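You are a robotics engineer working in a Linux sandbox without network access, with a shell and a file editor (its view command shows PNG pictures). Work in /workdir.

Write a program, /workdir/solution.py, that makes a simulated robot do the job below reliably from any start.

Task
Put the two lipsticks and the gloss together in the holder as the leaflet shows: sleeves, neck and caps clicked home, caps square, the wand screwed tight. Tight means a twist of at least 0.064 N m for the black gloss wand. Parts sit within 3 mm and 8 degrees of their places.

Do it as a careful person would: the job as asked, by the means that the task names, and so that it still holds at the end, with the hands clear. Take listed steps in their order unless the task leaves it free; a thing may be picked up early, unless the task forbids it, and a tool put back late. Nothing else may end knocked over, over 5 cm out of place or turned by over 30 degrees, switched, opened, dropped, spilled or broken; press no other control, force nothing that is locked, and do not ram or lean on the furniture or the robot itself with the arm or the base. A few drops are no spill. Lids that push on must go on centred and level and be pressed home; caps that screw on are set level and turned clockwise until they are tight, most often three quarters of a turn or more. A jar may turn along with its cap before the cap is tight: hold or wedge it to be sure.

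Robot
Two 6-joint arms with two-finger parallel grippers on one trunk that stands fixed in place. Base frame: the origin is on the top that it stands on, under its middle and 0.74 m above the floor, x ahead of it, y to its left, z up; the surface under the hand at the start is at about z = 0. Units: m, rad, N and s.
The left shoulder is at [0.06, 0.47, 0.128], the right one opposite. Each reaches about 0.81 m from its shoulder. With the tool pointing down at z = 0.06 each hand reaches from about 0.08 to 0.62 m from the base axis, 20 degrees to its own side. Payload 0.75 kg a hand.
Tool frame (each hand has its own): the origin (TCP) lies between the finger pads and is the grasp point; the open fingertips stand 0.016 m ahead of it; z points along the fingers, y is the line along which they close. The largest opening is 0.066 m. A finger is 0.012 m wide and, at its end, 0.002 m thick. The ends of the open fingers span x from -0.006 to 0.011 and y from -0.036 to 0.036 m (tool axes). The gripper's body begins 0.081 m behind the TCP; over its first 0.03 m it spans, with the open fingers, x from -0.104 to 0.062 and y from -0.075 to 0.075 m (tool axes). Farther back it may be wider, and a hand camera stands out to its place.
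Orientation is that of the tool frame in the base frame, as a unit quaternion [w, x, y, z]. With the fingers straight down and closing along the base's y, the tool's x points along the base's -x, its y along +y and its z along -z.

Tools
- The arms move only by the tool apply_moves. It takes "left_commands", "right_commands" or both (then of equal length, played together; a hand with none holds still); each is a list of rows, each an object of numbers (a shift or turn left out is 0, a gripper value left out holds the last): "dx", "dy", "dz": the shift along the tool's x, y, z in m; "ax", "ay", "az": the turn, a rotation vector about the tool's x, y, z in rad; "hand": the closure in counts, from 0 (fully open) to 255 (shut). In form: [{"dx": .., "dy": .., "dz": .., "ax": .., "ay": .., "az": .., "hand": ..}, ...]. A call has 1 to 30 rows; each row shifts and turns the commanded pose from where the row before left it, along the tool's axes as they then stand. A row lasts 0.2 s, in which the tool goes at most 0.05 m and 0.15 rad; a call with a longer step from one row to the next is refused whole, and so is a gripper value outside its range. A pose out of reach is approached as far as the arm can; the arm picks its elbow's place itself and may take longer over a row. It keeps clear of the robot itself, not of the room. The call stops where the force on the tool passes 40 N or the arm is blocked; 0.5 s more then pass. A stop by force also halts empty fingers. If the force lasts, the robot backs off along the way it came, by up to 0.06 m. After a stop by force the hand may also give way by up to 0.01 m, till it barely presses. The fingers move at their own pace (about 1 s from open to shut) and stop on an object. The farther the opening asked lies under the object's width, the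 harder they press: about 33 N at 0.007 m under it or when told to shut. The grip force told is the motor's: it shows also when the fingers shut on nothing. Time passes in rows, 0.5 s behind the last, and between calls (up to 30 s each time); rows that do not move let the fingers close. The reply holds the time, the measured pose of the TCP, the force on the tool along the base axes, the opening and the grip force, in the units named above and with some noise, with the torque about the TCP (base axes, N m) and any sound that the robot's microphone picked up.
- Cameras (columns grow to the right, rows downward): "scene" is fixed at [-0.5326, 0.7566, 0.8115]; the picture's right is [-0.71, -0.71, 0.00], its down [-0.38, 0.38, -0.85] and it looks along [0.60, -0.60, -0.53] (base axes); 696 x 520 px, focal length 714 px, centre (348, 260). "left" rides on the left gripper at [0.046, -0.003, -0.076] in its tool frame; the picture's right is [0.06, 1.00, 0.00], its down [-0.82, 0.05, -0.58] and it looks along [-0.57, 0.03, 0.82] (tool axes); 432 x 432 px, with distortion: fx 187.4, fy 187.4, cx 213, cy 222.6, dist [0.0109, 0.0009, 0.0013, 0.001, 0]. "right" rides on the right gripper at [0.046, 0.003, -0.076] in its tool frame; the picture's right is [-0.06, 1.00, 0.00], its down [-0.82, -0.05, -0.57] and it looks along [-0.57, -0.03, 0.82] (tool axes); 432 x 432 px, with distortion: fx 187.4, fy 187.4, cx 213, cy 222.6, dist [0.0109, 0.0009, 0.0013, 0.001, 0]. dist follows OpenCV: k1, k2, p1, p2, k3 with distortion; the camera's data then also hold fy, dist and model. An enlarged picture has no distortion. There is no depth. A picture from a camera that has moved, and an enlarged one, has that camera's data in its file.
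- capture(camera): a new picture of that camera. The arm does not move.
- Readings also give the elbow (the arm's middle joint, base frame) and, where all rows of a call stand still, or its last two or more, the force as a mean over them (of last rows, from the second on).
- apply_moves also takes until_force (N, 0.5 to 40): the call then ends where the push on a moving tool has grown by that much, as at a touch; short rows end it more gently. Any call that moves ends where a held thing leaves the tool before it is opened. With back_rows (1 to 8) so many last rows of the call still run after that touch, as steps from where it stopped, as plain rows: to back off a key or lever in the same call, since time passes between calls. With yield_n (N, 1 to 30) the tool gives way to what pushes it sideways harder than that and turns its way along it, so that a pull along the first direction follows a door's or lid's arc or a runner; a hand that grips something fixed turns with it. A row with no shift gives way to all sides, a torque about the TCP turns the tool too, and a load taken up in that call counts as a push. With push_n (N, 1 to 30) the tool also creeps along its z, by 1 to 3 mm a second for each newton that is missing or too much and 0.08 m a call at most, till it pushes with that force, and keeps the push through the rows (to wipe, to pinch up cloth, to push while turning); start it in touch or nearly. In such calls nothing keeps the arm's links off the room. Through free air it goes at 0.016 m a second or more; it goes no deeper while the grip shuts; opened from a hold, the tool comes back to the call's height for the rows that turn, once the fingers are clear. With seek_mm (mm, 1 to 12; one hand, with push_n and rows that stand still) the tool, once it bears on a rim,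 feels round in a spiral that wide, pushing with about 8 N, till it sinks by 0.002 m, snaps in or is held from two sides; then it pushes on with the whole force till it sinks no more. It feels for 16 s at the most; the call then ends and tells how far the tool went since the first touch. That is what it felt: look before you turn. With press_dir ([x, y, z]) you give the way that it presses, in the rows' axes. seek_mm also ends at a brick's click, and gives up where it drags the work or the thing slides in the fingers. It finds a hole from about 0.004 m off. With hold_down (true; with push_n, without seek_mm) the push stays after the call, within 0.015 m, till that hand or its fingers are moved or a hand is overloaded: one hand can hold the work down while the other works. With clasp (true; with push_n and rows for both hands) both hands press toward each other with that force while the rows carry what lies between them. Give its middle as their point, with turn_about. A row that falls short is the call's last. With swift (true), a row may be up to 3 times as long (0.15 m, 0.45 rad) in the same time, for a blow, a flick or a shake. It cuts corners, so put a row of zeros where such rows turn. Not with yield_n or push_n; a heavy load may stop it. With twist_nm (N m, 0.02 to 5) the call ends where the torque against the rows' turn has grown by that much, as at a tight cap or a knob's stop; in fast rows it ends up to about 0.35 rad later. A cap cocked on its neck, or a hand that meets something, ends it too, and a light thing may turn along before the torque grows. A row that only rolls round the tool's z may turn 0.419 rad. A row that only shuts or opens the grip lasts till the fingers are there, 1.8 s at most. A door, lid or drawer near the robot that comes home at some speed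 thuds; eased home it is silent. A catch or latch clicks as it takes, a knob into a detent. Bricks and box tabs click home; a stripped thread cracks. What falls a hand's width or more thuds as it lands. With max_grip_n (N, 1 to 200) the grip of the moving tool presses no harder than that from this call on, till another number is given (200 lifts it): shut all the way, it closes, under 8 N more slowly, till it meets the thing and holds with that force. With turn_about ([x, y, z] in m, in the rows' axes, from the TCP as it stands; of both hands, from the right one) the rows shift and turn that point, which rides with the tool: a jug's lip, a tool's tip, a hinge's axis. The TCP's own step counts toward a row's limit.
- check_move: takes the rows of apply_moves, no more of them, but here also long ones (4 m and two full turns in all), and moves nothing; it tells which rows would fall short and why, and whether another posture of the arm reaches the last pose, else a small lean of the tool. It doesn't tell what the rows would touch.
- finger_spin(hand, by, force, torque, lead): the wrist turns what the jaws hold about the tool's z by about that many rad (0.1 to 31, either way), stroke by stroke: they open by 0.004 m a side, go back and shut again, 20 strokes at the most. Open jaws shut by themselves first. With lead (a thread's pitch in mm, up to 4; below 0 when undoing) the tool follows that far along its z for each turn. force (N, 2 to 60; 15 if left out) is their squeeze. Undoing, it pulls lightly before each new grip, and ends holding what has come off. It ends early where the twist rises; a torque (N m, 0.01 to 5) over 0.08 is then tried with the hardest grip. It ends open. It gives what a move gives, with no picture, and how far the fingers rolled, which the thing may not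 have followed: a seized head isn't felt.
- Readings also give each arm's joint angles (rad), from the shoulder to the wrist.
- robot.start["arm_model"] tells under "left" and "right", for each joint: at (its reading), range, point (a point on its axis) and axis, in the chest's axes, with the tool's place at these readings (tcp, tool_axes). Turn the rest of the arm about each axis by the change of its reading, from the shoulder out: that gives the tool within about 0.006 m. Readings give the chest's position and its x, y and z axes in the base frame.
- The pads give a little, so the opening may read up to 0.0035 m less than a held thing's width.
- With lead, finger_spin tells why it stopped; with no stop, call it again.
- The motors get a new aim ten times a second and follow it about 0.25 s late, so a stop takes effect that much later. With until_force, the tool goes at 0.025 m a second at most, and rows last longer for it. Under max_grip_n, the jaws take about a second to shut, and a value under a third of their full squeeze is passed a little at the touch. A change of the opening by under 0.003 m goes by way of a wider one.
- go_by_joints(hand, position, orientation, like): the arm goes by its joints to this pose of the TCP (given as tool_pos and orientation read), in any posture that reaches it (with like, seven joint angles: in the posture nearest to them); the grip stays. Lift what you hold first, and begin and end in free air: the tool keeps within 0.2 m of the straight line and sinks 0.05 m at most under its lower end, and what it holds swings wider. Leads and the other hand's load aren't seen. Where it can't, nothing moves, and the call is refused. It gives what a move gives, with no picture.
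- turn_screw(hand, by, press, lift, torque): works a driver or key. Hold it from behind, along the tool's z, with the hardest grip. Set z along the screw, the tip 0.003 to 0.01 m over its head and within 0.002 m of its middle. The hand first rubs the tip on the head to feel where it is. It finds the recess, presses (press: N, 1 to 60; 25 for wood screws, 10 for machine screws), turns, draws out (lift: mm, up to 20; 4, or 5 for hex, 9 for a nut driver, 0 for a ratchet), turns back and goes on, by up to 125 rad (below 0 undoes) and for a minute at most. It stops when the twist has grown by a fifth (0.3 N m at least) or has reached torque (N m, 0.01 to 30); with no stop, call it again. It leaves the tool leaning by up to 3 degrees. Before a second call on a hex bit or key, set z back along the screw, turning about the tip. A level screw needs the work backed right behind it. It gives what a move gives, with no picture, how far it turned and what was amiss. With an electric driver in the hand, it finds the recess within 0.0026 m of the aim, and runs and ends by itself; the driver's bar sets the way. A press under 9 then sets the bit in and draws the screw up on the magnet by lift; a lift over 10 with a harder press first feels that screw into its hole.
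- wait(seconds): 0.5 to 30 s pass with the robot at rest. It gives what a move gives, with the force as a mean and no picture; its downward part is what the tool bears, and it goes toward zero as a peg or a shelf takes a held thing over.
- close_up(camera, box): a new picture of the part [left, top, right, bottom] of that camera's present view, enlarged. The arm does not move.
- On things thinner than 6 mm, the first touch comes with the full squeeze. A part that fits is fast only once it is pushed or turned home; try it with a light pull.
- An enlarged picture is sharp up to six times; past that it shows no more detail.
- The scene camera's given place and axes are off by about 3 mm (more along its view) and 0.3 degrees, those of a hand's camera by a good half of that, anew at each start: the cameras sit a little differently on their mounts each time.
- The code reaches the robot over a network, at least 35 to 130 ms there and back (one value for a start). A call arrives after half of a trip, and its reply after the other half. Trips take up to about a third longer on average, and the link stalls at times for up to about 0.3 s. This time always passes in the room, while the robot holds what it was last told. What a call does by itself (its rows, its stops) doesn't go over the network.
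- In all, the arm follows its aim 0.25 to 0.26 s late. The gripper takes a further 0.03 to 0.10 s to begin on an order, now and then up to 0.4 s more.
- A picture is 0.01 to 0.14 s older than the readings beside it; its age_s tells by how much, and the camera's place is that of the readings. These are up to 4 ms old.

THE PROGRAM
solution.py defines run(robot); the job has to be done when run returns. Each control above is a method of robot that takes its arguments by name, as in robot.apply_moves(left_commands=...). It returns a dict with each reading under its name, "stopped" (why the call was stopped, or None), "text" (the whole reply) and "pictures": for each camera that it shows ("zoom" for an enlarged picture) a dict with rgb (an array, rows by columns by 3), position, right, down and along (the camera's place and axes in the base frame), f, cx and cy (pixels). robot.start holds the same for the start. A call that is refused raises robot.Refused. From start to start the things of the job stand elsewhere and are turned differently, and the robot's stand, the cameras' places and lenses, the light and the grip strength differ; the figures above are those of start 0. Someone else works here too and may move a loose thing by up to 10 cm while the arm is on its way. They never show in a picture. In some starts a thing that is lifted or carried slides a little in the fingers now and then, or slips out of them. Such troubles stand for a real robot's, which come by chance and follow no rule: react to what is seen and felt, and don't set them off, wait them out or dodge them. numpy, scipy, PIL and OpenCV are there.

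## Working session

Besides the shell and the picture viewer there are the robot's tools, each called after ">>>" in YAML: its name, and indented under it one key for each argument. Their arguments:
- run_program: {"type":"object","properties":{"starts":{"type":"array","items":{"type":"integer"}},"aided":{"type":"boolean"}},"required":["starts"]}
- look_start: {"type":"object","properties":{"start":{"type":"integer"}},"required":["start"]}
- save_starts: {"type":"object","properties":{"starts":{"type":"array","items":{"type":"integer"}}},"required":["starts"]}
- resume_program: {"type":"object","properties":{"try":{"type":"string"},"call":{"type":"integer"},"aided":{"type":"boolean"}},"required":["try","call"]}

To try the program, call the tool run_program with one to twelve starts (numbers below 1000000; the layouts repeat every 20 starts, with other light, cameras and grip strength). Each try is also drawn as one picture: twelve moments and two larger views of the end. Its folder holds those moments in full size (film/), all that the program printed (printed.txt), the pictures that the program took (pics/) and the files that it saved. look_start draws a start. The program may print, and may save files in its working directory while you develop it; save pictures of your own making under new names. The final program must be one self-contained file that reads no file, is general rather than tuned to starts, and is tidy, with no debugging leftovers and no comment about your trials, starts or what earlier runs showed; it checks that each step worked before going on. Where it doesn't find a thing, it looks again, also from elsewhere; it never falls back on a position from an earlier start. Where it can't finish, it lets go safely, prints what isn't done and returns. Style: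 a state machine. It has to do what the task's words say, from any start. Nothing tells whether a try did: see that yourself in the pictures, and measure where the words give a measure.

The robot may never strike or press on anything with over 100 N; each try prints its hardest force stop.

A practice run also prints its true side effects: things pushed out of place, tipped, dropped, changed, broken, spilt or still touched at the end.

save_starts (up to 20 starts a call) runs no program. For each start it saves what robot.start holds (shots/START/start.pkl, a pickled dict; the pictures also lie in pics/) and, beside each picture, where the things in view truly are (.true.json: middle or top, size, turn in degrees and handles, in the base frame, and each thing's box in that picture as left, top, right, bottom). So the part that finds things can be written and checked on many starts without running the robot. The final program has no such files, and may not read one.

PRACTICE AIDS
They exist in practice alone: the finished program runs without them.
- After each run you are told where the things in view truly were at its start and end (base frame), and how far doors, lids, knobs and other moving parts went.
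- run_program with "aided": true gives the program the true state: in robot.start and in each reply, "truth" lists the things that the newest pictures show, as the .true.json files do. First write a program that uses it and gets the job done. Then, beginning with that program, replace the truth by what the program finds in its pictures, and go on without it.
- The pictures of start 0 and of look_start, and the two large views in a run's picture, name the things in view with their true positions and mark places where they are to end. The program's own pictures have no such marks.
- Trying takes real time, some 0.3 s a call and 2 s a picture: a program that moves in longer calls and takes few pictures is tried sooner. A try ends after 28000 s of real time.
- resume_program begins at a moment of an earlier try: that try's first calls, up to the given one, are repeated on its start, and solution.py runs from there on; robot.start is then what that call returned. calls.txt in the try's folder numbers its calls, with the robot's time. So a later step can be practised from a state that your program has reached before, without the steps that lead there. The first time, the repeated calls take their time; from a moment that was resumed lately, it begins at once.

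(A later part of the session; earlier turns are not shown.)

```bash
cd /workdir; cat src/a_geometry.py src/b_shapes.py src/b_solids.py
```

```text
"""Puts the two lipsticks and the gloss together in their holder.

The hands' cameras calibrate both arms against the work board and find the parts by fitting
models of them to edges and colours. A state machine then takes the parts in the leaflet's order:
it looks, plans a grasp, picks, stands a part up or passes it on where needed, inserts it and
checks the result.
"""
import copy
import itertools
from dataclasses import dataclass, field
from functools import cached_property

import cv2
import numpy as np
from scipy import ndimage
from scipy.spatial.transform import Rotation

MM = 1e-3
DEG = np.pi / 180
UP = np.array([0.0, 0.0, 1.0])


# ---------------------------------------------------------------------------- poses

def unit(v):
    return v / np.maximum(np.linalg.norm(v, axis=-1, keepdims=True), 1e-12)


def turn(vector):
    """The rotation matrix of a rotation vector."""
    return cv2.Rodrigues(np.asarray(vector, float))[0]


def turn_vector(R):
    return Rotation.from_matrix(R).as_rotvec()


def about_axis(angle, first, second):
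    R = np.tile(np.eye(3), np.shape(angle) + (1, 1))
    R[..., first, first] = R[..., second, second] = np.cos(angle)
    R[..., second, first] = np.sin(angle)
    R[..., first, second] = -R[..., second, first]
    return R


def about_z(angle):
    return about_axis(angle, 0, 1)


def about_y(angle):
    return about_axis(angle, 2, 0)


def pose(position=(0, 0, 0), R=None):
    T = np.eye(4)
    T[:3, 3] = position
    if R is not None:
        T[:3, :3] = R
    return T


def inverse(T):
    return pose(-T[:3, :3].T @ T[:3, 3], T[:3, :3].T)


def carry(T, points):
    return np.asarray(points) @ T[:3, :3].T + T[:3, 3]


def carry_each(poses, points):
    """The points under each of a stack of poses."""
    return points @ poses[:, :3, :3].transpose(0, 2, 1) + poses[:, None, :3, 3]


def stacked(positions, rotations):
    poses = np.tile(np.eye(4), (len(positions), 1, 1))
    poses[:, :3, 3], poses[:, :3, :3] = positions, rotations
    return poses


def nudged(T, step):
    """The pose shifted and turned along its own axes by six numbers."""
    return T @ pose(step[:3], turn(step[3:6]))


def shifted(T, shift):
    return pose(T[:3, 3] + shift, T[:3, :3])


def between(A, B, share):
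    swing = turn_vector(A[:3, :3].T @ B[:3, :3])
    return pose(A[:3, 3] + share * (B[:3, 3] - A[:3, 3]), A[:3, :3] @ turn(share * swing))


def flat_pose(x, y, yaw):
    return pose((x, y, 0), about_z(yaw))


def distance(A, B):
    return np.linalg.norm(A[:3, 3] - B[:3, 3])


def angle_between(a, b):
    return np.arccos(np.clip(a @ b, -1, 1))


def wrapped(angle, period=2 * np.pi):
    return (angle + period / 2) % period - period / 2


def tool_axes(heading, tilt=0.0):
    """Fingers down, the camera looking along the heading; a tilt swings the fingers that way."""
    return about_z(heading) @ about_y(np.pi - tilt)


# ---------------------------------------------------------------------------- arm geometry

UPPER_ARM, FOREARM, HAND_LENGTH, ELBOW_CRANK = 0.3059, 0.3, 0.1998, 0.196
JOINT_LOW = np.array([-2.0, -1.6, 0.5, -2.4, 0.3, -2.9])
JOINT_HIGH = np.array([2.6, 1.15, 2.9, 2.4, 2.12, 2.9])


class Linkage:
    """Waist, shoulder, elbow, forearm roll, wrist pitch and wrist roll of one arm."""

    def __init__(self, shoulder):
        self.shoulder = np.asarray(shoulder)
        self.sense = -np.sign(shoulder[1])

    def links(self, q):
        """The elbow, the wrist, the forearm's axes and the tool's axes."""
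        waist = about_z(self.sense * q[0])
        forearm = waist @ about_y(q[1] + q[2])
        elbow = self.shoulder + UPPER_ARM * (waist @ about_y(q[1] + ELBOW_CRANK))[:, 2]
        tool = forearm @ about_z(self.sense * q[3]) @ about_y(q[4]) @ about_z(self.sense * q[5])
        return elbow, elbow + FOREARM * forearm[:, 2], forearm, tool

    def tool(self, q):
        _, wrist, _, axes = self.links(q)
        return pose(wrist + HAND_LENGTH * axes[:, 2], axes)

    def joints(self, T):
        """The joint angles for a tool pose or a stack of them; out of reach, those of the stretched arm."""
        x, y, z = np.moveaxis(T[..., :3, 3] - HAND_LENGTH * T[..., :3, 2] - self.shoulder, -1, 0)
        span, azimuth, lean = np.sqrt(x * x + y * y + z * z), np.arctan2(y, x), np.arctan2(np.hypot(x, y), z)
        excess = UPPER_ARM ** 2 - FOREARM ** 2
        upper = lean - np.arccos(np.minimum(1, (span ** 2 + excess) / (2 * UPPER_ARM * span))) - ELBOW_CRANK
        fore = lean + np.arccos(np.minimum(1, (span ** 2 - excess) / (2 * FOREARM * span)))
        M = about_y(-fore) @ about_z(-azimuth) @ T[..., :3, :3]
        return np.stack([self.sense * azimuth, upper, fore - upper,
                         self.sense * np.arctan2(M[..., 1, 2], M[..., 0, 2]), np.arccos(np.clip(M[..., 2, 2], -1, 1)),
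                         self.sense * np.arctan2(M[..., 2, 1], -M[..., 2, 0])], -1)

    def torques(self, q, point, force):
        """The joint torques that a force at a point of the hand makes."""
        elbow, wrist, forearm, tool = self.links(q)
        pitch_axis = (forearm @ about_z(self.sense * q[3]))[:, 1]
        axes = np.array([self.sense * UP, forearm[:, 1], forearm[:, 1],
                         self.sense * forearm[:, 2], pitch_axis, self.sense * tool[:, 2]])
        origins = np.array([self.shoulder, self.shoulder, elbow, wrist, wrist, wrist])
        return (np.cross(point - origins, force) * axes).sum(1)

    def weight(self, q):
        """The joint torques of the arm's own weight."""
        elbow, wrist, forearm, tool = self.links(q)
        outward = np.cross(forearm[:, 1], UP)
        load = self.torques(q, wrist + tool @ (-0.01, 0, 0.075), -8.8 * UP)
        load[1:3] += 1.0 * forearm[:, 2] @ outward
        load[1] += 11.6 * (elbow - self.shoulder) @ outward
        return load


# ---------------------------------------------------------------------------- shapes

GREEN_INSIDE, GREEN_OUTSIDE, PAPER_INSIDE = (-1, 1, 0), (1, -1, 0), (-0.6, 0, 1)
BRIGHT_INSIDE, DARK_INSIDE, RED_INSIDE = (0.3, 0.1, 0.2), (-0.2, -0.2, -0.2), (1, -0.5, -0.5)


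def rectangle_edges(x, y, z, size_x, size_y, step, corner, contrast):
    """Rows of point, tangent and contrast round a level rectangle; lengths in mm."""
    rows = []
    for nx, ny in ((1, 0), (0, 1), (-1, 0), (0, -1)):
        half = (size_y if nx else size_x) / 2 - corner
        for s in np.linspace(-half, half, max(2, int(2 * half / step) + 1)):
            point = (x + nx * size_x / 2 - ny * s, y + ny * size_y / 2 + nx * s, z)
            rows.append([*np.multiply(point, MM), -ny, nx, 0, *contrast])
    return rows


def circle_edges(x, y, z, radius, contrast):
    return [[(x + radius * np.cos(a)) * MM, (y + radius * np.sin(a)) * MM, z * MM,
             -np.sin(a), np.cos(a), 0, *contrast] for a in np.arange(12) * np.pi / 6]


class Drawing:
    """Fixed edges with a known change of colour across them; the first rows are the bold ones."""

    def __init__(self, bold, fine=()):
        self.rows = np.array([*bold, *fine], float)
        self.bold = len(bold)

    def edges(self, eye, coarse):
        rows = self.rows[:self.bold] if coarse else self.rows
        return rows[:, :3], rows[:, 3:6], rows[:, 6:]


def block(x, y, top, size_x, size_y):
    """A box that stands on the table, as its pose and half sizes; lengths in mm."""
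    return pose(np.array([x, y, top / 2]) * MM), np.array([size_x, size_y, top]) * MM / 2


BOX_CORNERS = np.array(list(itertools.product((-1, 1), repeat=3)))
BOARD_TOP, HOLDER_TOP = 8 * MM, 30 * MM
BOARD_SLAB = block(0, 0, 8, 240, 540)
BOARD_BLOCKS = [block(0, 182, 24, 34, 116), block(-75, -182, 24, 34, 116), block(5, -152, 24, 30, 30),
                block(80, -215, 70, 28, 28)]
BOARD = Drawing(
    rectangle_edges(0, 0, 7.2, 240, 539.8, 10, 15, GREEN_INSIDE)
    + rectangle_edges(0, 182, 24, 34.1, 116, 6, 4, BRIGHT_INSIDE)
    + rectangle_edges(-75, -182, 24, 34.1, 116, 6, 4, BRIGHT_INSIDE)
    + rectangle_edges(5, -152, 24, 30.1, 30.1, 6, 4, BRIGHT_INSIDE),
    [row for x, y, radius in ((0, 153, 8.45), (0, 211, 8.45), (-75, -153, 6.6), (-75, -211, 6.6), (5, -152, 6.6))
     for row in circle_edges(x, y, 24, radius, DARK_INSIDE)])

HOLDER_ON_BOARD = np.array([-10 * MM, 0, 0])
HOLDER_BLOCK = block(0, 0, 30, 70, 184)
HOLDER_LABELS = pose(np.array([-25, 0, 30]) * MM), np.array([7, 83, 0]) * MM
POCKET_PITCH = 58
HOLDER = Drawing(
    rectangle_edges(0, 0, 30, 70, 184.2, 4, 4, GREEN_OUTSIDE),
    [row for k, mouth in ((1, 24.1), (0, 24.1), (-1, 21.3))
     for row in rectangle_edges(0, k * POCKET_PITCH, 30, mouth, mouth, 5, 4, DARK_INSIDE)
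     + rectangle_edges(-25, k * POCKET_PITCH, 30, 13.2, 47.4, 3, 2, RED_INSIDE)])

LEAFLET_WIDTH, LEAFLET_HEIGHT, LEAFLET_LEAN = 420 * MM, 265 * MM, 0.51
LEAFLET_SLOPE = np.array([LEAFLET_LEAN, 0, 1])
LEAFLET = Drawing(
    [[2 * MM, y, 2 * MM, 0, -1, 0, *PAPER_INSIDE] for y in np.linspace(-0.2, 0.2, 41)]
    + [[*(z * LEAFLET_SLOPE + (0, side * LEAFLET_WIDTH / 2, 0)), *(-side * unit(LEAFLET_SLOPE)), *PAPER_INSIDE]
       for z in np.linspace(0.006, 0.06, 10) for side in (1, -1)])

FINGER_TIP = np.array([3.6, 0, 16]) * MM
FULL_OPENING = 66 * MM


def finger_section(back, opening):
    """The corners of the +y finger's section, that many mm behind its tip: outer, then inner."""
    near, far = 8.5 + 0.2 * back, -1.3 - 0.36 * back
    inner, outer = 0.1 * back, min(2.25 + 0.44 * back, 25)
    corners = np.array([[near, outer], [far, outer], [far, inner], [near, inner]])
    return np.c_[corners, np.full(4, 16 - back)] * MM + (0, opening / 2, 0)


def finger_drawing(opening):
    """The fingertips' outline as the hand's own camera sees it."""
    tip, root = finger_section(0, opening), finger_section(24, opening)
    rows = []
    for start, end, count in ((root[0], tip[0], 10), (tip[3], tip[2], 5), (tip[2], root[2], 10)):
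        for share in np.linspace(0.15, 0.85, count):
            point, tangent = start + share * (end - start), unit(end - start)
            rows.append([*point, *tangent, *DARK_INSIDE])
            rows.append([*point * (1, -1, 1), *tangent * (-1, 1, -1), *DARK_INSIDE])
    return Drawing(rows)


class Solid:
    """A part's shape: sections (bottom, top, width) along z from its foot, in mm, square or round.

    bores are the widths and heights of its openings, slant is the slope of a cut top,
    ridges are the heights of a thread's turns, and lying are the tilts at which it rests on its side.
    """

    def __init__(self, sections, square=False, bores=(), slant=0.0, ridges=(), lying=(90,)):
        self.sections = np.array(sections, float) * MM
        self.square, self.slant, self.rests = square, slant, np.array([0, 180, *lying]) * DEG
        self.length, self.width = self.sections[:, 1].max(), self.sections[:, 2].max()
        rows = [[*(self.sections[-1, 2] / 2 * out + z * MM * UP), *np.cross(UP, out), *out, *out, 3 * MM, 0.5]
                for z in ridges for out in compass(12)]
        self.texture, flanks = len(rows), []
        for bottom, top, width in self.sections:
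            rows += (self.box_rows if square else self.rim_rows)(bottom, top, width / 2)
            heights, step = spaced(bottom, top - slant * width / 2, 5 * MM)
            flanks += [(z, width / 2, side, step) for z in heights for side in (1, -1) if not square]
        for width, z in np.reshape(bores, (-1, 2)) * MM:
            radius, facing = width / 2, UP if z > 0 else -UP
            rows += [[*(radius * out + z * UP), *np.cross(UP, out), *facing, *facing, radius * np.pi / 6, 1]
                     for out in compass(12)]
        self.rows, self.flanks = np.array(rows), np.array(flanks).reshape(-1, 4)
        self.skin, self.hull = self.surface(4 * MM), self.surface(12 * MM)
        self.core = np.array([0.3 * width * out + z * UP for bottom, top, width in self.sections if width > 8 * MM
                              for z in spaced(bottom, top - slant * width / 2, 12 * MM)[0] for out in compass(4)])
        self.middle = (self.core[0, 2] + self.core[-1, 2]) / 2 * UP

    @staticmethod
    def box_rows(bottom, top, half):
        """Rows of point, tangent, both faces' normals, length and weight as an inner edge."""
        rows = []
        for out in compass(4):
            along = np.cross(UP, out)
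            places, step = spaced(-half + MM, half - MM, 5 * MM)
            rows += [[*((half - EDGE_ROUNDING) * out + s * along + (z - EDGE_ROUNDING * facing) * UP), *along, *out,
                      *(facing * UP), step, 0.4] for s in places for z, facing in ((bottom, -1), (top, 1))]
            heights, step = spaced(bottom + MM, top - MM, 6 * MM)
            rows += [[*((half - EDGE_ROUNDING) * (out + along) + z * UP), *UP, *out, *along, step, 0.3] for z in heights]
        return rows

    def rim_rows(self, bottom, top, radius):
        rows = []
        for out in compass(12):
            along = np.cross(UP, out)
            rows.append([*(radius * out + bottom * UP), *along, *out, *-UP, radius * np.pi / 6, 0.5])
            rows.append([*(radius * out + (top + self.slant * radius * (out[0] - 1)) * UP),
                         *unit(along + self.slant * along[0] * UP), *out, *unit(UP - (self.slant, 0, 0)),
                         radius * np.pi / 6, 0.5])
        return rows

    def above(self, height):
        """The same solid, showing only above that height on its axis."""
        upper = copy.copy(self)
        upper.rows, upper.core = self.rows[self.rows[:, 2] > height], self.core[self.core[:, 2] > height]
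        upper.flanks = self.flanks[self.flanks[:, 0] > height]
        return upper

    def outline(self, eyes):
        """For eyes in the part's frame: the edges' points, tangents and seen lengths, and which are outline."""
        count = len(eyes)
        sight = unit(eyes[:, None] - self.rows[:, :3])
        first, second = (sight * self.rows[:, 6:9]).sum(2), (sight * self.rows[:, 9:12]).sum(2)
        inner = np.minimum(first, second) > 0
        weights = np.clip(8 * np.maximum(first, second), 0, 1) * np.where(inner, self.rows[:, 13], 1)
        weights *= self.rows[:, 12] * np.sqrt(1.0001 - (sight * self.rows[:, 3:6]).sum(2) ** 2)
        points, tangents = (np.broadcast_to(self.rows[:, k:k + 3], sight.shape) for k in (0, 3))
        if not self.square:
            z, radius, side, step = self.flanks.T
            reach = np.maximum(np.hypot(eyes[:, :1], eyes[:, 1:2]), radius)
            bearing = np.arctan2(eyes[:, 1:2], eyes[:, :1]) + side * np.arccos(radius / reach)
            flank = np.stack([radius * np.cos(bearing), radius * np.sin(bearing), np.tile(z, (count, 1))], 2)
            points = np.concatenate([points, flank], 1)
            tangents = np.concatenate([tangents, np.broadcast_to(UP, flank.shape)], 1)
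            weights = np.c_[weights, step * (reach - radius) / np.hypot(reach, eyes[:, 2:] - z)]
            inner = np.c_[inner, np.zeros(flank.shape[:2], bool)]
        if len(self.sections) > 1:
            ray = eyes[:, None] - points
            for bottom, top, width in self.sections:
                for level in (bottom, top):
                    share = (level - points[..., 2:]) / (ray[..., 2:] + 1e-9)
                    across = np.linalg.norm((points + share * ray)[..., :2], axis=2)
                    weights *= (share[..., 0] < 1e-4) | (across > width / 2 - 0.4 * MM)
        return points, tangents, weights, ~inner

    def edges(self, eye, coarse):
        points, tangents, weights, outer = (a[0] for a in self.outline(eye[None]))
        seen = (weights > 0.7 * MM) & (outer | (not coarse))
        seen[:self.texture] = False
        return points[seen], tangents[seen], None

    def surface(self, step):
        """Points all over the surface, about that far apart."""
        points = []
        for bottom, top, width in self.sections:
            ring = compass(8 * int(np.pi * width / step / 8 + 1)) * width / 2
            if self.square:
                ring *= width / 2 / np.abs(ring).max(1, keepdims=True)
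            tops = top + self.slant * (ring[:, :1] - width / 2)
            points += [ring + (bottom + share * (tops - bottom)) * UP
                       for share in np.linspace(0, 1, int((top - bottom) / step) + 2)]
            points += [ring[::2] / 2 + z * UP for z in (bottom, top - self.slant * width / 2)]
        return np.vstack(points)

    def clearance(self, points):
        """How far points in the part's frame lie outside it."""
        side = np.abs(points[..., :2]).max(-1) if self.square else np.linalg.norm(points[..., :2], axis=-1)
        gaps = []
        for bottom, top, width in self.sections:
            a, b = side - width / 2, np.abs(points[..., 2] - (bottom + top) / 2) - (top - bottom) / 2
            gaps.append(np.hypot(np.maximum(a, 0), np.maximum(b, 0)) + np.minimum(np.maximum(a, b), 0))
        return np.min(gaps, 0)


def spaced(low, high, step):
    """The middles of equal pieces of a range, and their length."""
    count = max(2, round((high - low) / step))
    return low + (np.arange(count) + 0.5) * (high - low) / count, (high - low) / count


def compass(count):
    angles = np.arange(count) * 2 * np.pi / count
    return np.stack([np.cos(angles), np.sin(angles), np.zeros(count)], 1)


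EDGE_ROUNDING = 0.2 * MM
CASE = Solid([(0, 24, 22)], square=True, bores=[(16.4, 24)])
TUBE = Solid([(0, 66, 19)], square=True, bores=[(12.9, 66)])
SLEEVE = Solid([(0, 48, 15.7)], bores=[(13.5, 48)])
BULLET = Solid([(0, 36, 11.8)], slant=0.62)
CAP = Solid([(0, 51, 22)], square=True, bores=[(17.5, 0)])
NECK = Solid([(0, 8, 12), (8, 12, 18), (12, 22, 12.4)], bores=[(6.6, 0), (7, 22)], ridges=(15, 17.5, 20),
             lying=(70, 90, 105))
WAND = Solid([(0, 10, 5), (10, 54, 3.4), (54, 88, 19)], lying=(83, 90))
```

```bash
cd /workdir; cat src/c_vision.py src/d_calibration.py src/e_arm.py
```

```text
# ---------------------------------------------------------------------------- pictures

HUES = {  # lines through log(red / green), log(green / blue), once the board's green is at BOARD_HUE
    "ground": [(-0.2, 0.1), (0.12, 0.24), (0.19, 0.37)],
    "plain": [(0.0, 0.02), (0.04, 0.08)],
    "petal": [(0.22, 0.03), (0.42, 0.0), (0.62, -0.1)],
    "garnet": [(0.72, 0.02), (0.9, -0.13), (1.8, -0.45)],
    "coral": [(0.42, 0.32), (0.62, 0.5), (0.95, 1.0)],
    "gold": [(0.0, 0.55), (0.3, 0.65), (0.42, 1.4)],
}
BOARD_HUE = np.array(HUES["ground"][0])
HUE_ORIGIN, HUE_STEP = -0.6, 0.02


def hue_tables():
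    """For each named colour, how likely it is over a grid of hues."""
    grid = HUE_ORIGIN + HUE_STEP * np.stack(np.meshgrid(np.arange(120), np.arange(120)), -1)
    nearness = {}
    for name, line in HUES.items():
        points = np.vstack([np.linspace(a, b, 25) for a, b in itertools.pairwise(line)])
        gap = np.linalg.norm(grid[:, :, None] - points, axis=3).min(2)
        nearness[name] = (0.04 ** 2 + gap ** 2) ** -2
    return {name: (value / sum(nearness.values())).astype(np.float32) for name, value in nearness.items()}


HUE_TABLES = hue_tables()


class View:
    """A picture without distortion, with the pose of its camera."""

    def __init__(self, picture):
        self.focal = picture["f"]
        self.centre = np.array([picture["cx"], picture["cy"]]) - 0.5
        self.rgb = picture["rgb"]
        if picture.get("dist") is not None:
            lens = np.array([[self.focal, 0, self.centre[0]], [0, picture["fy"], self.centre[1]], [0, 0, 1]])
            ideal = np.diag([self.focal, self.focal, 1.0])
            ideal[:2, 2] = self.centre
            self.rgb = cv2.undistort(self.rgb, lens, np.asarray(picture["dist"]), None, ideal)
        u, _, vt = np.linalg.svd(np.stack([picture["right"], picture["down"], picture["along"]], 1))
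        self.pose = pose(picture["position"], u @ vt)
        self.size = np.array(self.rgb.shape[1::-1])
        self.image = cv2.GaussianBlur(self.rgb.astype(np.float32) / 128, (0, 0), 0.6)
        self.hidden = np.zeros(self.rgb.shape[:2], np.uint8)
        self.cast = np.zeros(2)

    @cached_property
    def hues(self):
        return -np.diff(np.log(self.image + 0.04), axis=2)

    @cached_property
    def colours(self):
        """For each named colour, how likely each pixel has it."""
        cells = ((self.hues - self.cast - HUE_ORIGIN) / HUE_STEP).astype(np.float32)
        colours = {name: cv2.remap(table, cells, None, cv2.INTER_LINEAR, borderMode=cv2.BORDER_REPLICATE)
                   for name, table in HUE_TABLES.items()}
        return dict(colours, black=colours["plain"] * np.clip(3 - 4 * self.image.mean(2), 0, 1))

    @cached_property
    def grain(self):
        return grain_of(self.image, 1.4)

    def pixels(self, points):
        """Where points in the camera's frame show."""
        return self.centre + self.focal * points[..., :2] / np.maximum(points[..., 2:], 1e-3)

    def project(self, points):
        return self.pixels(carry(inverse(self.pose), points))

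    def ray(self, pixel):
        return self.pose[:3, :3] @ np.append((pixel - self.centre) / self.focal, 1)

    def on_level(self, pixel, height):
        ray = self.ray(pixel)
        return self.pose[:3, 3] + ray * (height - self.pose[2, 3]) / min(ray[2], -1e-3)

    def shows(self, pixels, border=2):
        inside = ((pixels >= border) & (pixels < self.size - 1 - border)).all(-1)
        return inside & (sample(self.hidden, pixels, cv2.INTER_NEAREST) == 0)

    def cover(self, mask, corners):
        """Marks the pixels of a convex body."""
        seen = carry(inverse(self.pose), corners)
        seen = seen[seen[:, 2] > 0.02]
        if len(seen) > 2:
            cv2.fillConvexPoly(mask, cv2.convexHull(np.clip(self.pixels(seen), -8000, 8000).astype(np.int32)), 1)

    def hide_fingers(self, camera_in_tool, opening, margin):
        self.hidden[:] = 0
        to_camera = inverse(camera_in_tool)
        finger = np.vstack([finger_section(back, opening) for back in (0, 30, 52, 66)])
        root = np.array([[x, opening / 2 / MM + y, z] for x, z in ((33, -42), (33, -60), (-25, -70))
                         for y in (6, 60)]) * MM
        for points, mirror in itertools.product((finger, root), (1, -1)):
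            seen = carry(to_camera, points * (1, mirror, 1))
            corners = np.clip(self.pixels(seen), -8000, 8000).astype(np.int32)
            cv2.fillConvexPoly(self.hidden, cv2.convexHull(corners), 1)
        width = 2 * int(margin * self.focal / 0.1 + 1.5) + 1
        self.hidden = cv2.dilate(self.hidden, cv2.getStructuringElement(cv2.MORPH_ELLIPSE, (width, width)))


def grain_of(image, blur):
    """The edges' strength, up to 1, as a vector at twice the angle of their normal."""
    image = np.sqrt(cv2.GaussianBlur(image, (0, 0), 0.5) + 0.03)
    x, y = cv2.Sobel(image, -1, 1, 0) / 8, cv2.Sobel(image, -1, 0, 1) / 8
    strength = (x * x + y * y).sum(2, keepdims=True) + 0.012 ** 2
    return cv2.GaussianBlur(np.stack([(x * x - y * y).sum(2), 2 * (x * y).sum(2)], 2) / strength, (0, 0), blur)


def sample(image, pixels, method=cv2.INTER_LINEAR):
    """The image's values at an array of pixels."""
    flat = np.asarray(pixels, np.float32).reshape(-1, 2)
    grid = np.resize(flat, (len(flat) // 1024 + 1, 1024, 2)) if len(flat) else np.zeros((1, 1, 2), np.float32)
    values = cv2.remap(image, grid, None, method, borderMode=cv2.BORDER_REPLICATE)
    return values.reshape(-1, *image.shape[2:])[:len(flat)].reshape(np.shape(pixels)[:-1] + image.shape[2:])


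class Match:
    """The edges of a shape, each tied to the best edge in the picture within reach pixels."""

    def __init__(self, view, shape, T, reach, masked=True):
        self.view = view
        points, tangents, contrast = shape.edges(inverse(T)[:3, 3], reach > 8)
        seen = carry(T, points)
        pixels = view.pixels(seen)
        inside = (seen[:, 2] > 0.03) & ((pixels > 3) & (pixels < view.size - 4)).all(1)
        if masked:
            inside &= view.shows(pixels)
        points, tangents, pixels = points[inside], tangents[inside], pixels[inside]
        along = unit(view.pixels(carry(T, points + MM * tangents)) - pixels)
        normals = np.stack([-along[:, 1], along[:, 0]], 1)
        steps = np.arange(-reach - 1, reach + 1.1, 0.5)
        line = pixels[:, None] + steps[:, None] * normals[:, None]
        profile = sum(sample(view.image, line + k * along[:, None], cv2.INTER_CUBIC) for k in (-1, 0, 1)) / 3
        change = profile[:, :-4] - profile[:, 4:]
        strength = np.linalg.norm(change, axis=2) if contrast is None else (change * contrast[inside, None]).sum(2)
        peaks = (strength[:, 1:-1] >= strength[:, :-2]) & (strength[:, 1:-1] > strength[:, 2:])
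        if masked:
            peaks &= view.shows(line[:, 3:-3])
        merit = peaks * strength[:, 1:-1] * np.exp(-0.5 * (steps[3:-3] / (0.8 * reach)) ** 2)
        best = merit.argmax(1) + 1
        before, peak, after = (strength[np.arange(len(best)), best + k] for k in (-1, 0, 1))
        offset = steps[best + 2] + 0.25 * (before - after) / np.minimum(before - 2 * peak + after, -1e-6)
        found = (merit.max(1) > 0.02) & (peak > 0.04)
        self.expected = len(points)
        self.points, self.normals = points[found], normals[found]
        self.targets = (pixels + offset[:, None] * normals)[found]

    def misses(self, T):
        return ((self.targets - self.view.pixels(carry(T, self.points))) * self.normals).sum(1)

    def agreement(self, T):
        """The share of the expected edges that lie where the pose puts them."""
        return (np.abs(self.misses(T)) < 1.2).sum() / max(self.expected, 20)


def adjust(match, place, x, prior, reaches, noise=1.0):
    """Fits the numbers x so that the poses place(x) put the matched edges where they show.

    match(poses, reach) ties the edges to the picture; prior is the mean and information of x.
    Returns x, its information and each match's agreement.
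    """
    mean, known = prior
    for reach in reaches:
        matches = match(place(x), reach)

        def misses(y):
            return np.concatenate([m.misses(T) for m, T in zip(matches, place(y))])

        miss = misses(x)
        slopes = np.stack([miss - misses(x + 1e-5 * e) for e in np.eye(len(x))], 1) / 1e-5
        step = np.zeros(len(x))
        for scale in (0.6, 0.35, 0.25, 0.25):
            weights = (1 + ((miss - slopes @ step) / (scale * reach)) ** 2) ** -2 / (noise * reach / 3) ** 2
            information = known + slopes.T @ (slopes * weights[:, None])
            step = np.linalg.solve(information, slopes.T @ (weights * miss) + known @ (mean - x))
        x = x + step
    return x, information, [m.agreement(T) for m, T in zip(matches, place(x))]


def about_zero(*doubts):
    """A prior for adjust: numbers near zero, each with its doubt."""
    return np.zeros(len(doubts)), np.diag(np.array(doubts) ** -2.0)


def greenness(view):
    """1 on the board's green, -1 on other colours and 0 where it is too dark or hidden to tell."""
    red, green, blue = np.moveaxis(np.log(view.image + 0.05), 2, 0)
    lit = (view.image.max(2) > 0.42) & (view.hidden == 0)
    return (np.clip((green - red - 0.07) / 0.04, -1, 1) * lit).astype(np.float32)


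def find_board(views):
    """The x, y and yaw at which the board best covers the green in the views."""
    cell = 4 * MM
    grid = np.stack(np.meshgrid(np.arange(-0.1, 0.75, cell), np.arange(-0.6, 0.6, cell), [BOARD_TOP],
                                indexing="ij"), -1)[:, :, 0]
    evidence = np.zeros(grid.shape[:2], np.float32)
    for view in views:
        pixels = view.project(grid)
        evidence += sample(greenness(view), pixels) * view.shows(pixels)
    span = np.arange(-75, 76) * cell
    local = np.stack(np.meshgrid(span[30:-30], span, [0], indexing="ij"), -1)[:, :, 0]
    best = (-np.inf,)
    for yaw in np.arange(-20, 21, 2) * DEG:
        turned = np.abs(local @ about_z(yaw))[..., :2]
        on_board = (turned < BOARD_SLAB[1][:2]).all(-1) & (turned > HOLDER_BLOCK[1][:2]).any(-1)
        scores = cv2.matchTemplate(evidence, on_board.astype(np.float32), cv2.TM_CCORR)
        _, score, _, (column, row) = cv2.minMaxLoc(scores)
        best = max(best, (score, *grid[row + 45, column + 75, :2], yaw))
    return np.array(best[1:])


# ---------------------------------------------------------------------------- calibration

ARM_DOUBT = np.r_[np.array([1.2, 0.6, 0.8, 2.2, 1.5, 2.2]) * DEG,  # joint offsets
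                  np.array([0.08, 0.3, 0.8, 0.8]) * DEG,  # bending per N m, shoulder to wrist
                  [1.6 * MM] * 3, [0.2 * DEG] * 3]  # the camera's seat
VIEW_DOUBT = np.r_[[0.35 * MM] * 3, [0.07 * DEG] * 3]
USUAL_LOAD = np.array([6.0, 3.6, 0, 0])
BOARD_SAMPLES = np.array(list(itertools.product(np.linspace(-0.11, 0.11, 8), np.linspace(-0.26, 0.26, 18), [BOARD_TOP])))


class Calibration:
    """A running estimate of the board's and the holder's places and of both arms' errors."""

    BOARD, HOLDER = np.arange(3), np.arange(3, 6)
    ARMS = {"left": np.arange(6, 22), "right": np.arange(22, 38)}

    def __init__(self):
        self.x = np.zeros(38)
        self.covariance = np.diag(np.r_[np.ones(6), ARM_DOUBT, ARM_DOUBT] ** 2)
        self.greens = {name: [] for name in self.ARMS}

    @property
    def board(self):
        return flat_pose(*self.x[self.BOARD])

    @property
    def holder(self):
        return flat_pose(*self.x[self.HOLDER])

    def errors(self, arm):
        return self.x[self.ARMS[arm.name]]

    def place_board(self, place):
        """Starts anew from a rough place of the board, with the holder on it."""
        self.x[self.BOARD] = place
        self.x[self.HOLDER] = *carry(self.board, HOLDER_ON_BOARD)[:2], place[2]
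        self.covariance[:6] = self.covariance[:, :6] = 0
        self.loosen(10 * MM)

    def loosen(self, shift):
        """Allows for a move of the board by about that much."""
        doubt = np.diag([shift, shift, shift / 0.25]) ** 2
        self.covariance[:6, :6] += np.kron([[1, 1], [1, 1.001]], doubt)

    @staticmethod
    def true_tool(arm, q, errors):
        bending = np.r_[0, errors[6:10] * (arm.linkage.weight(q)[1:5] - USUAL_LOAD), 0]
        return arm.linkage.tool(q + errors[:6] + bending)

    def update(self, arm, view, q):
        """Learns from a picture taken at the joint readings q and sets the view's pose.

        Returns how well the board's and the holder's edges agree with the picture.
        """
        used = np.r_[self.BOARD, self.HOLDER, self.ARMS[arm.name]]
        mean = np.r_[self.x[used], np.zeros(6)]
        doubt = self.covariance[np.ix_(used, used)]
        known = np.diag(np.r_[np.zeros(len(used)), VIEW_DOUBT ** -2])
        known[:-6, :-6] = np.linalg.inv(doubt)
        shapes = (BOARD, HOLDER, finger_drawing(arm.opening))

        def camera(x):
            return nudged(self.true_tool(arm, q, x[6:22]) @ nudged(arm.mount, x[16:22]), x[22:])

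        def place(x):
            seen = inverse(camera(x))
            return seen @ flat_pose(*x[:3]), seen @ flat_pose(*x[3:6]), inverse(nudged(arm.mount, x[16:22]))

        def match(poses, reach):
            return [Match(view, BOARD, poses[0], reach), Match(view, HOLDER, poses[1], reach),
                    Match(view, shapes[2], poses[2], min(reach, 8), masked=False)]

        def middle(x):
            return view.pixels(carry(place(x)[1], HOLDER_TOP * UP))

        slopes = np.stack([middle(mean + 1e-5 * e) - middle(mean) for e in np.eye(len(mean))], 1) / 1e-5
        spread = np.sqrt(np.trace(slopes @ np.linalg.solve(known, slopes.T)))
        reaches = [r for r in (30, 24, 18, 14, 10) if r < 3 * spread] + [7, 5, 4, 3, 3]
        view.hide_fingers(nudged(arm.mount, mean[16:22]), arm.opening, 2.5 * MM)
        x, information, agreement = adjust(match, place, mean, (mean, known), reaches)
        view.pose = camera(x)
        gain = self.covariance[:, used] @ known[:-6, :-6]
        self.x = self.x + gain @ (x - mean)[:-6]
        self.covariance -= gain @ (doubt - np.linalg.inv(information)[:-6, :-6]) @ gain.T
        view.hide_fingers(nudged(arm.mount, x[16:22]), arm.opening, 0.5 * MM)
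        self.balance(view, self.greens[arm.name])
        return agreement

    def balance(self, view, greens):
        """Sets a view's colour cast from the board's green in that camera's pictures so far."""
        pixels = view.project(carry(self.board, BOARD_SAMPLES))
        pixels = pixels[view.shows(pixels) & (sample(greenness(view), pixels) > 0)]
        greens.extend(sample(view.hues, pixels))
        if greens:
            view.cast = np.median(greens, 0) - BOARD_HUE


# ---------------------------------------------------------------------------- arms

SAG = np.array([0, 0.19, 0.12, 0.4, 0, 0]) * DEG  # per N m of the arm's weight
FRICTION = np.array([0.13, 0.4, 0.24, 0.08, 0.1, 0.12]) * DEG
LOAD_FRICTION = np.array([0, 0.07, 0, 0, 0, 0]) * DEG  # per N m
STIFFNESS = np.array([55, 265, 227, 10.4, 37, 10.4])  # N m per rad
FINE = np.array([0.05, 0.06, 0.06, 0.15, 0.15, 0.25]) * DEG
STILL = {"dx": 0.0}


class Arm:
    """One arm, steered in true poses, with its joints' sag and friction allowed for."""

    def __init__(self, robot, name, calibration):
        self.robot, self.name, self.calibration = robot, name, calibration
        model = robot.start["arm_model"][name]
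        chest = np.array(robot.start["chest position"])
        self.linkage = Linkage(np.round(chest, 3) + model["point"][1])
        u, _, vt = np.linalg.svd(np.array(model["tool_axes"]).T)
        tool = pose(chest + model["tcp"], u @ vt)
        self.mount = inverse(tool) @ View(robot.start["pictures"][name]).pose
        self.read(robot.start)
        self.aim = self.q.copy()

    def read(self, reply):
        w, *xyz = reply[f"{self.name}_orientation"]
        self.q = self.linkage.joints(pose(reply[f"{self.name}_tool_pos"], Rotation.from_quat([*xyz, w]).as_matrix()))
        self.opening = reply[f"{self.name}_width"]
        self.reply = reply

    def tool_at(self, q):
        return self.calibration.true_tool(self, q, self.calibration.errors(self))

    @property
    def tool(self):
        return self.tool_at(self.q)

    @property
    def camera_in_tool(self):
        return nudged(self.mount, self.calibration.errors(self)[10:])

    def joints(self, T):
        """The readings at which the tool truly has that pose."""
        errors = self.calibration.errors(self)
        q = self.linkage.joints(T) - errors[:6]
        q[1:5] -= errors[6:10] * (self.linkage.weight(q)[1:5] - USUAL_LOAD)
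        return q

    def rest_band(self, q):
        """The middle and half width of the range, off their aim, in which the joints come to rest."""
        load = self.linkage.weight(q)
        return SAG * load, FRICTION + LOAD_FRICTION * np.abs(load)

    def rows_to(self, aim):
        """The rows that take the commanded pose to that of these joint angles."""
        count = int(np.abs(aim - self.aim).max() / 0.14)
        while True:
            count += 1
            poses = [self.linkage.tool(q) for q in np.linspace(self.aim, aim, count + 1)]
            steps = [inverse(A) @ B for A, B in itertools.pairwise(poses)]
            steps = np.array([[*step[:3, 3], *turn_vector(step[:3, :3])] for step in steps])
            if (np.linalg.norm(steps.reshape(-1, 2, 3), axis=2) < (0.049, 0.148)).all():
                break
        self.aim = aim
        return [dict(zip(("dx", "dy", "dz", "ax", "ay", "az"), step)) for step in steps.tolist()]

    def send(self, rows, **options):
        for k in range(0, len(rows), 30):
            self.read(self.robot.apply_moves(**{f"{self.name}_commands": rows[k:k + 30]}, **options))
            if self.reply["stopped"]:
                self.aim = self.q.copy()
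                return False
        return True

    def follow(self, path, free=True, **options):
        """Runs through a list of joint readings; in free air it learns from where it ends."""
        rows, last, expected = [], self.q, self.q
        for q in path:
            sag, friction = self.rest_band(q)
            aim = q - sag + friction * np.clip((q - last) / (2 * FINE), -1, 1)
            expected = np.clip(expected, aim + sag - friction, aim + sag + friction)
            rows += self.rows_to(aim)
            last = q
        finished = self.send(rows, **options)
        if free and finished:
            self.aim = self.aim + 0.8 * (self.q - expected)
        return finished

    def line(self, goal, step=0.025):
        """The joint readings along a straight line to a pose, easing in and out."""
        start = self.tool
        swing = np.linalg.norm(turn_vector(start[:3, :3].T @ goal[:3, :3]))
        count = int(1.5 * max(distance(start, goal) / step, swing / 0.12)) + 1
        shares = (1 - np.cos(np.linspace(0, np.pi, count + 1)[1:])) / 2
        return [self.joints(between(start, goal, share)) for share in shares]

    def settle(self, goal, tolerance, tries=8):
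        """Corrects the pose in free air till the fingertips are that near to the goal."""
        q = self.joints(goal)
        for _ in range(tries):
            miss = inverse(goal) @ self.tool
            if (np.linalg.norm(carry(miss, FINGER_TIP) - FINGER_TIP) < tolerance
                    and np.linalg.norm(turn_vector(miss[:3, :3])) < tolerance / 0.06):
                return True
            self.follow([q])
        return False

    def press(self, point, force):
        """Adds a downward force at a point of the hand, without shifting the hand sideways."""
        return self.send(self.rows_to(self.aim + self.linkage.torques(self.q, point, -force * UP) / STIFFNESS))

    def rest(self):
        """Takes the drive off the joints, so that they do not creep on."""
        self.follow([self.q], free=False)

    def set_opening(self, opening, **options):
        closure = int(round(255 * np.clip(1 - opening / FULL_OPENING, 0, 1)))
        self.send([{"hand": closure}], **options)

    def photograph(self, box=(0, 0, 432, 432)):
        """A view from the hand's camera, placed by the board where that shows."""
        view = View(self.robot.close_up(camera=self.name, box=[int(b) for b in box])["pictures"]["zoom"])
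        return self.place_view(view)

    def place_view(self, view):
        q = self.linkage.joints(view.pose @ inverse(self.mount))
        view.agreement = self.calibration.update(self, view, q)
        view.tool = view.pose @ inverse(self.camera_in_tool)
        return view
```

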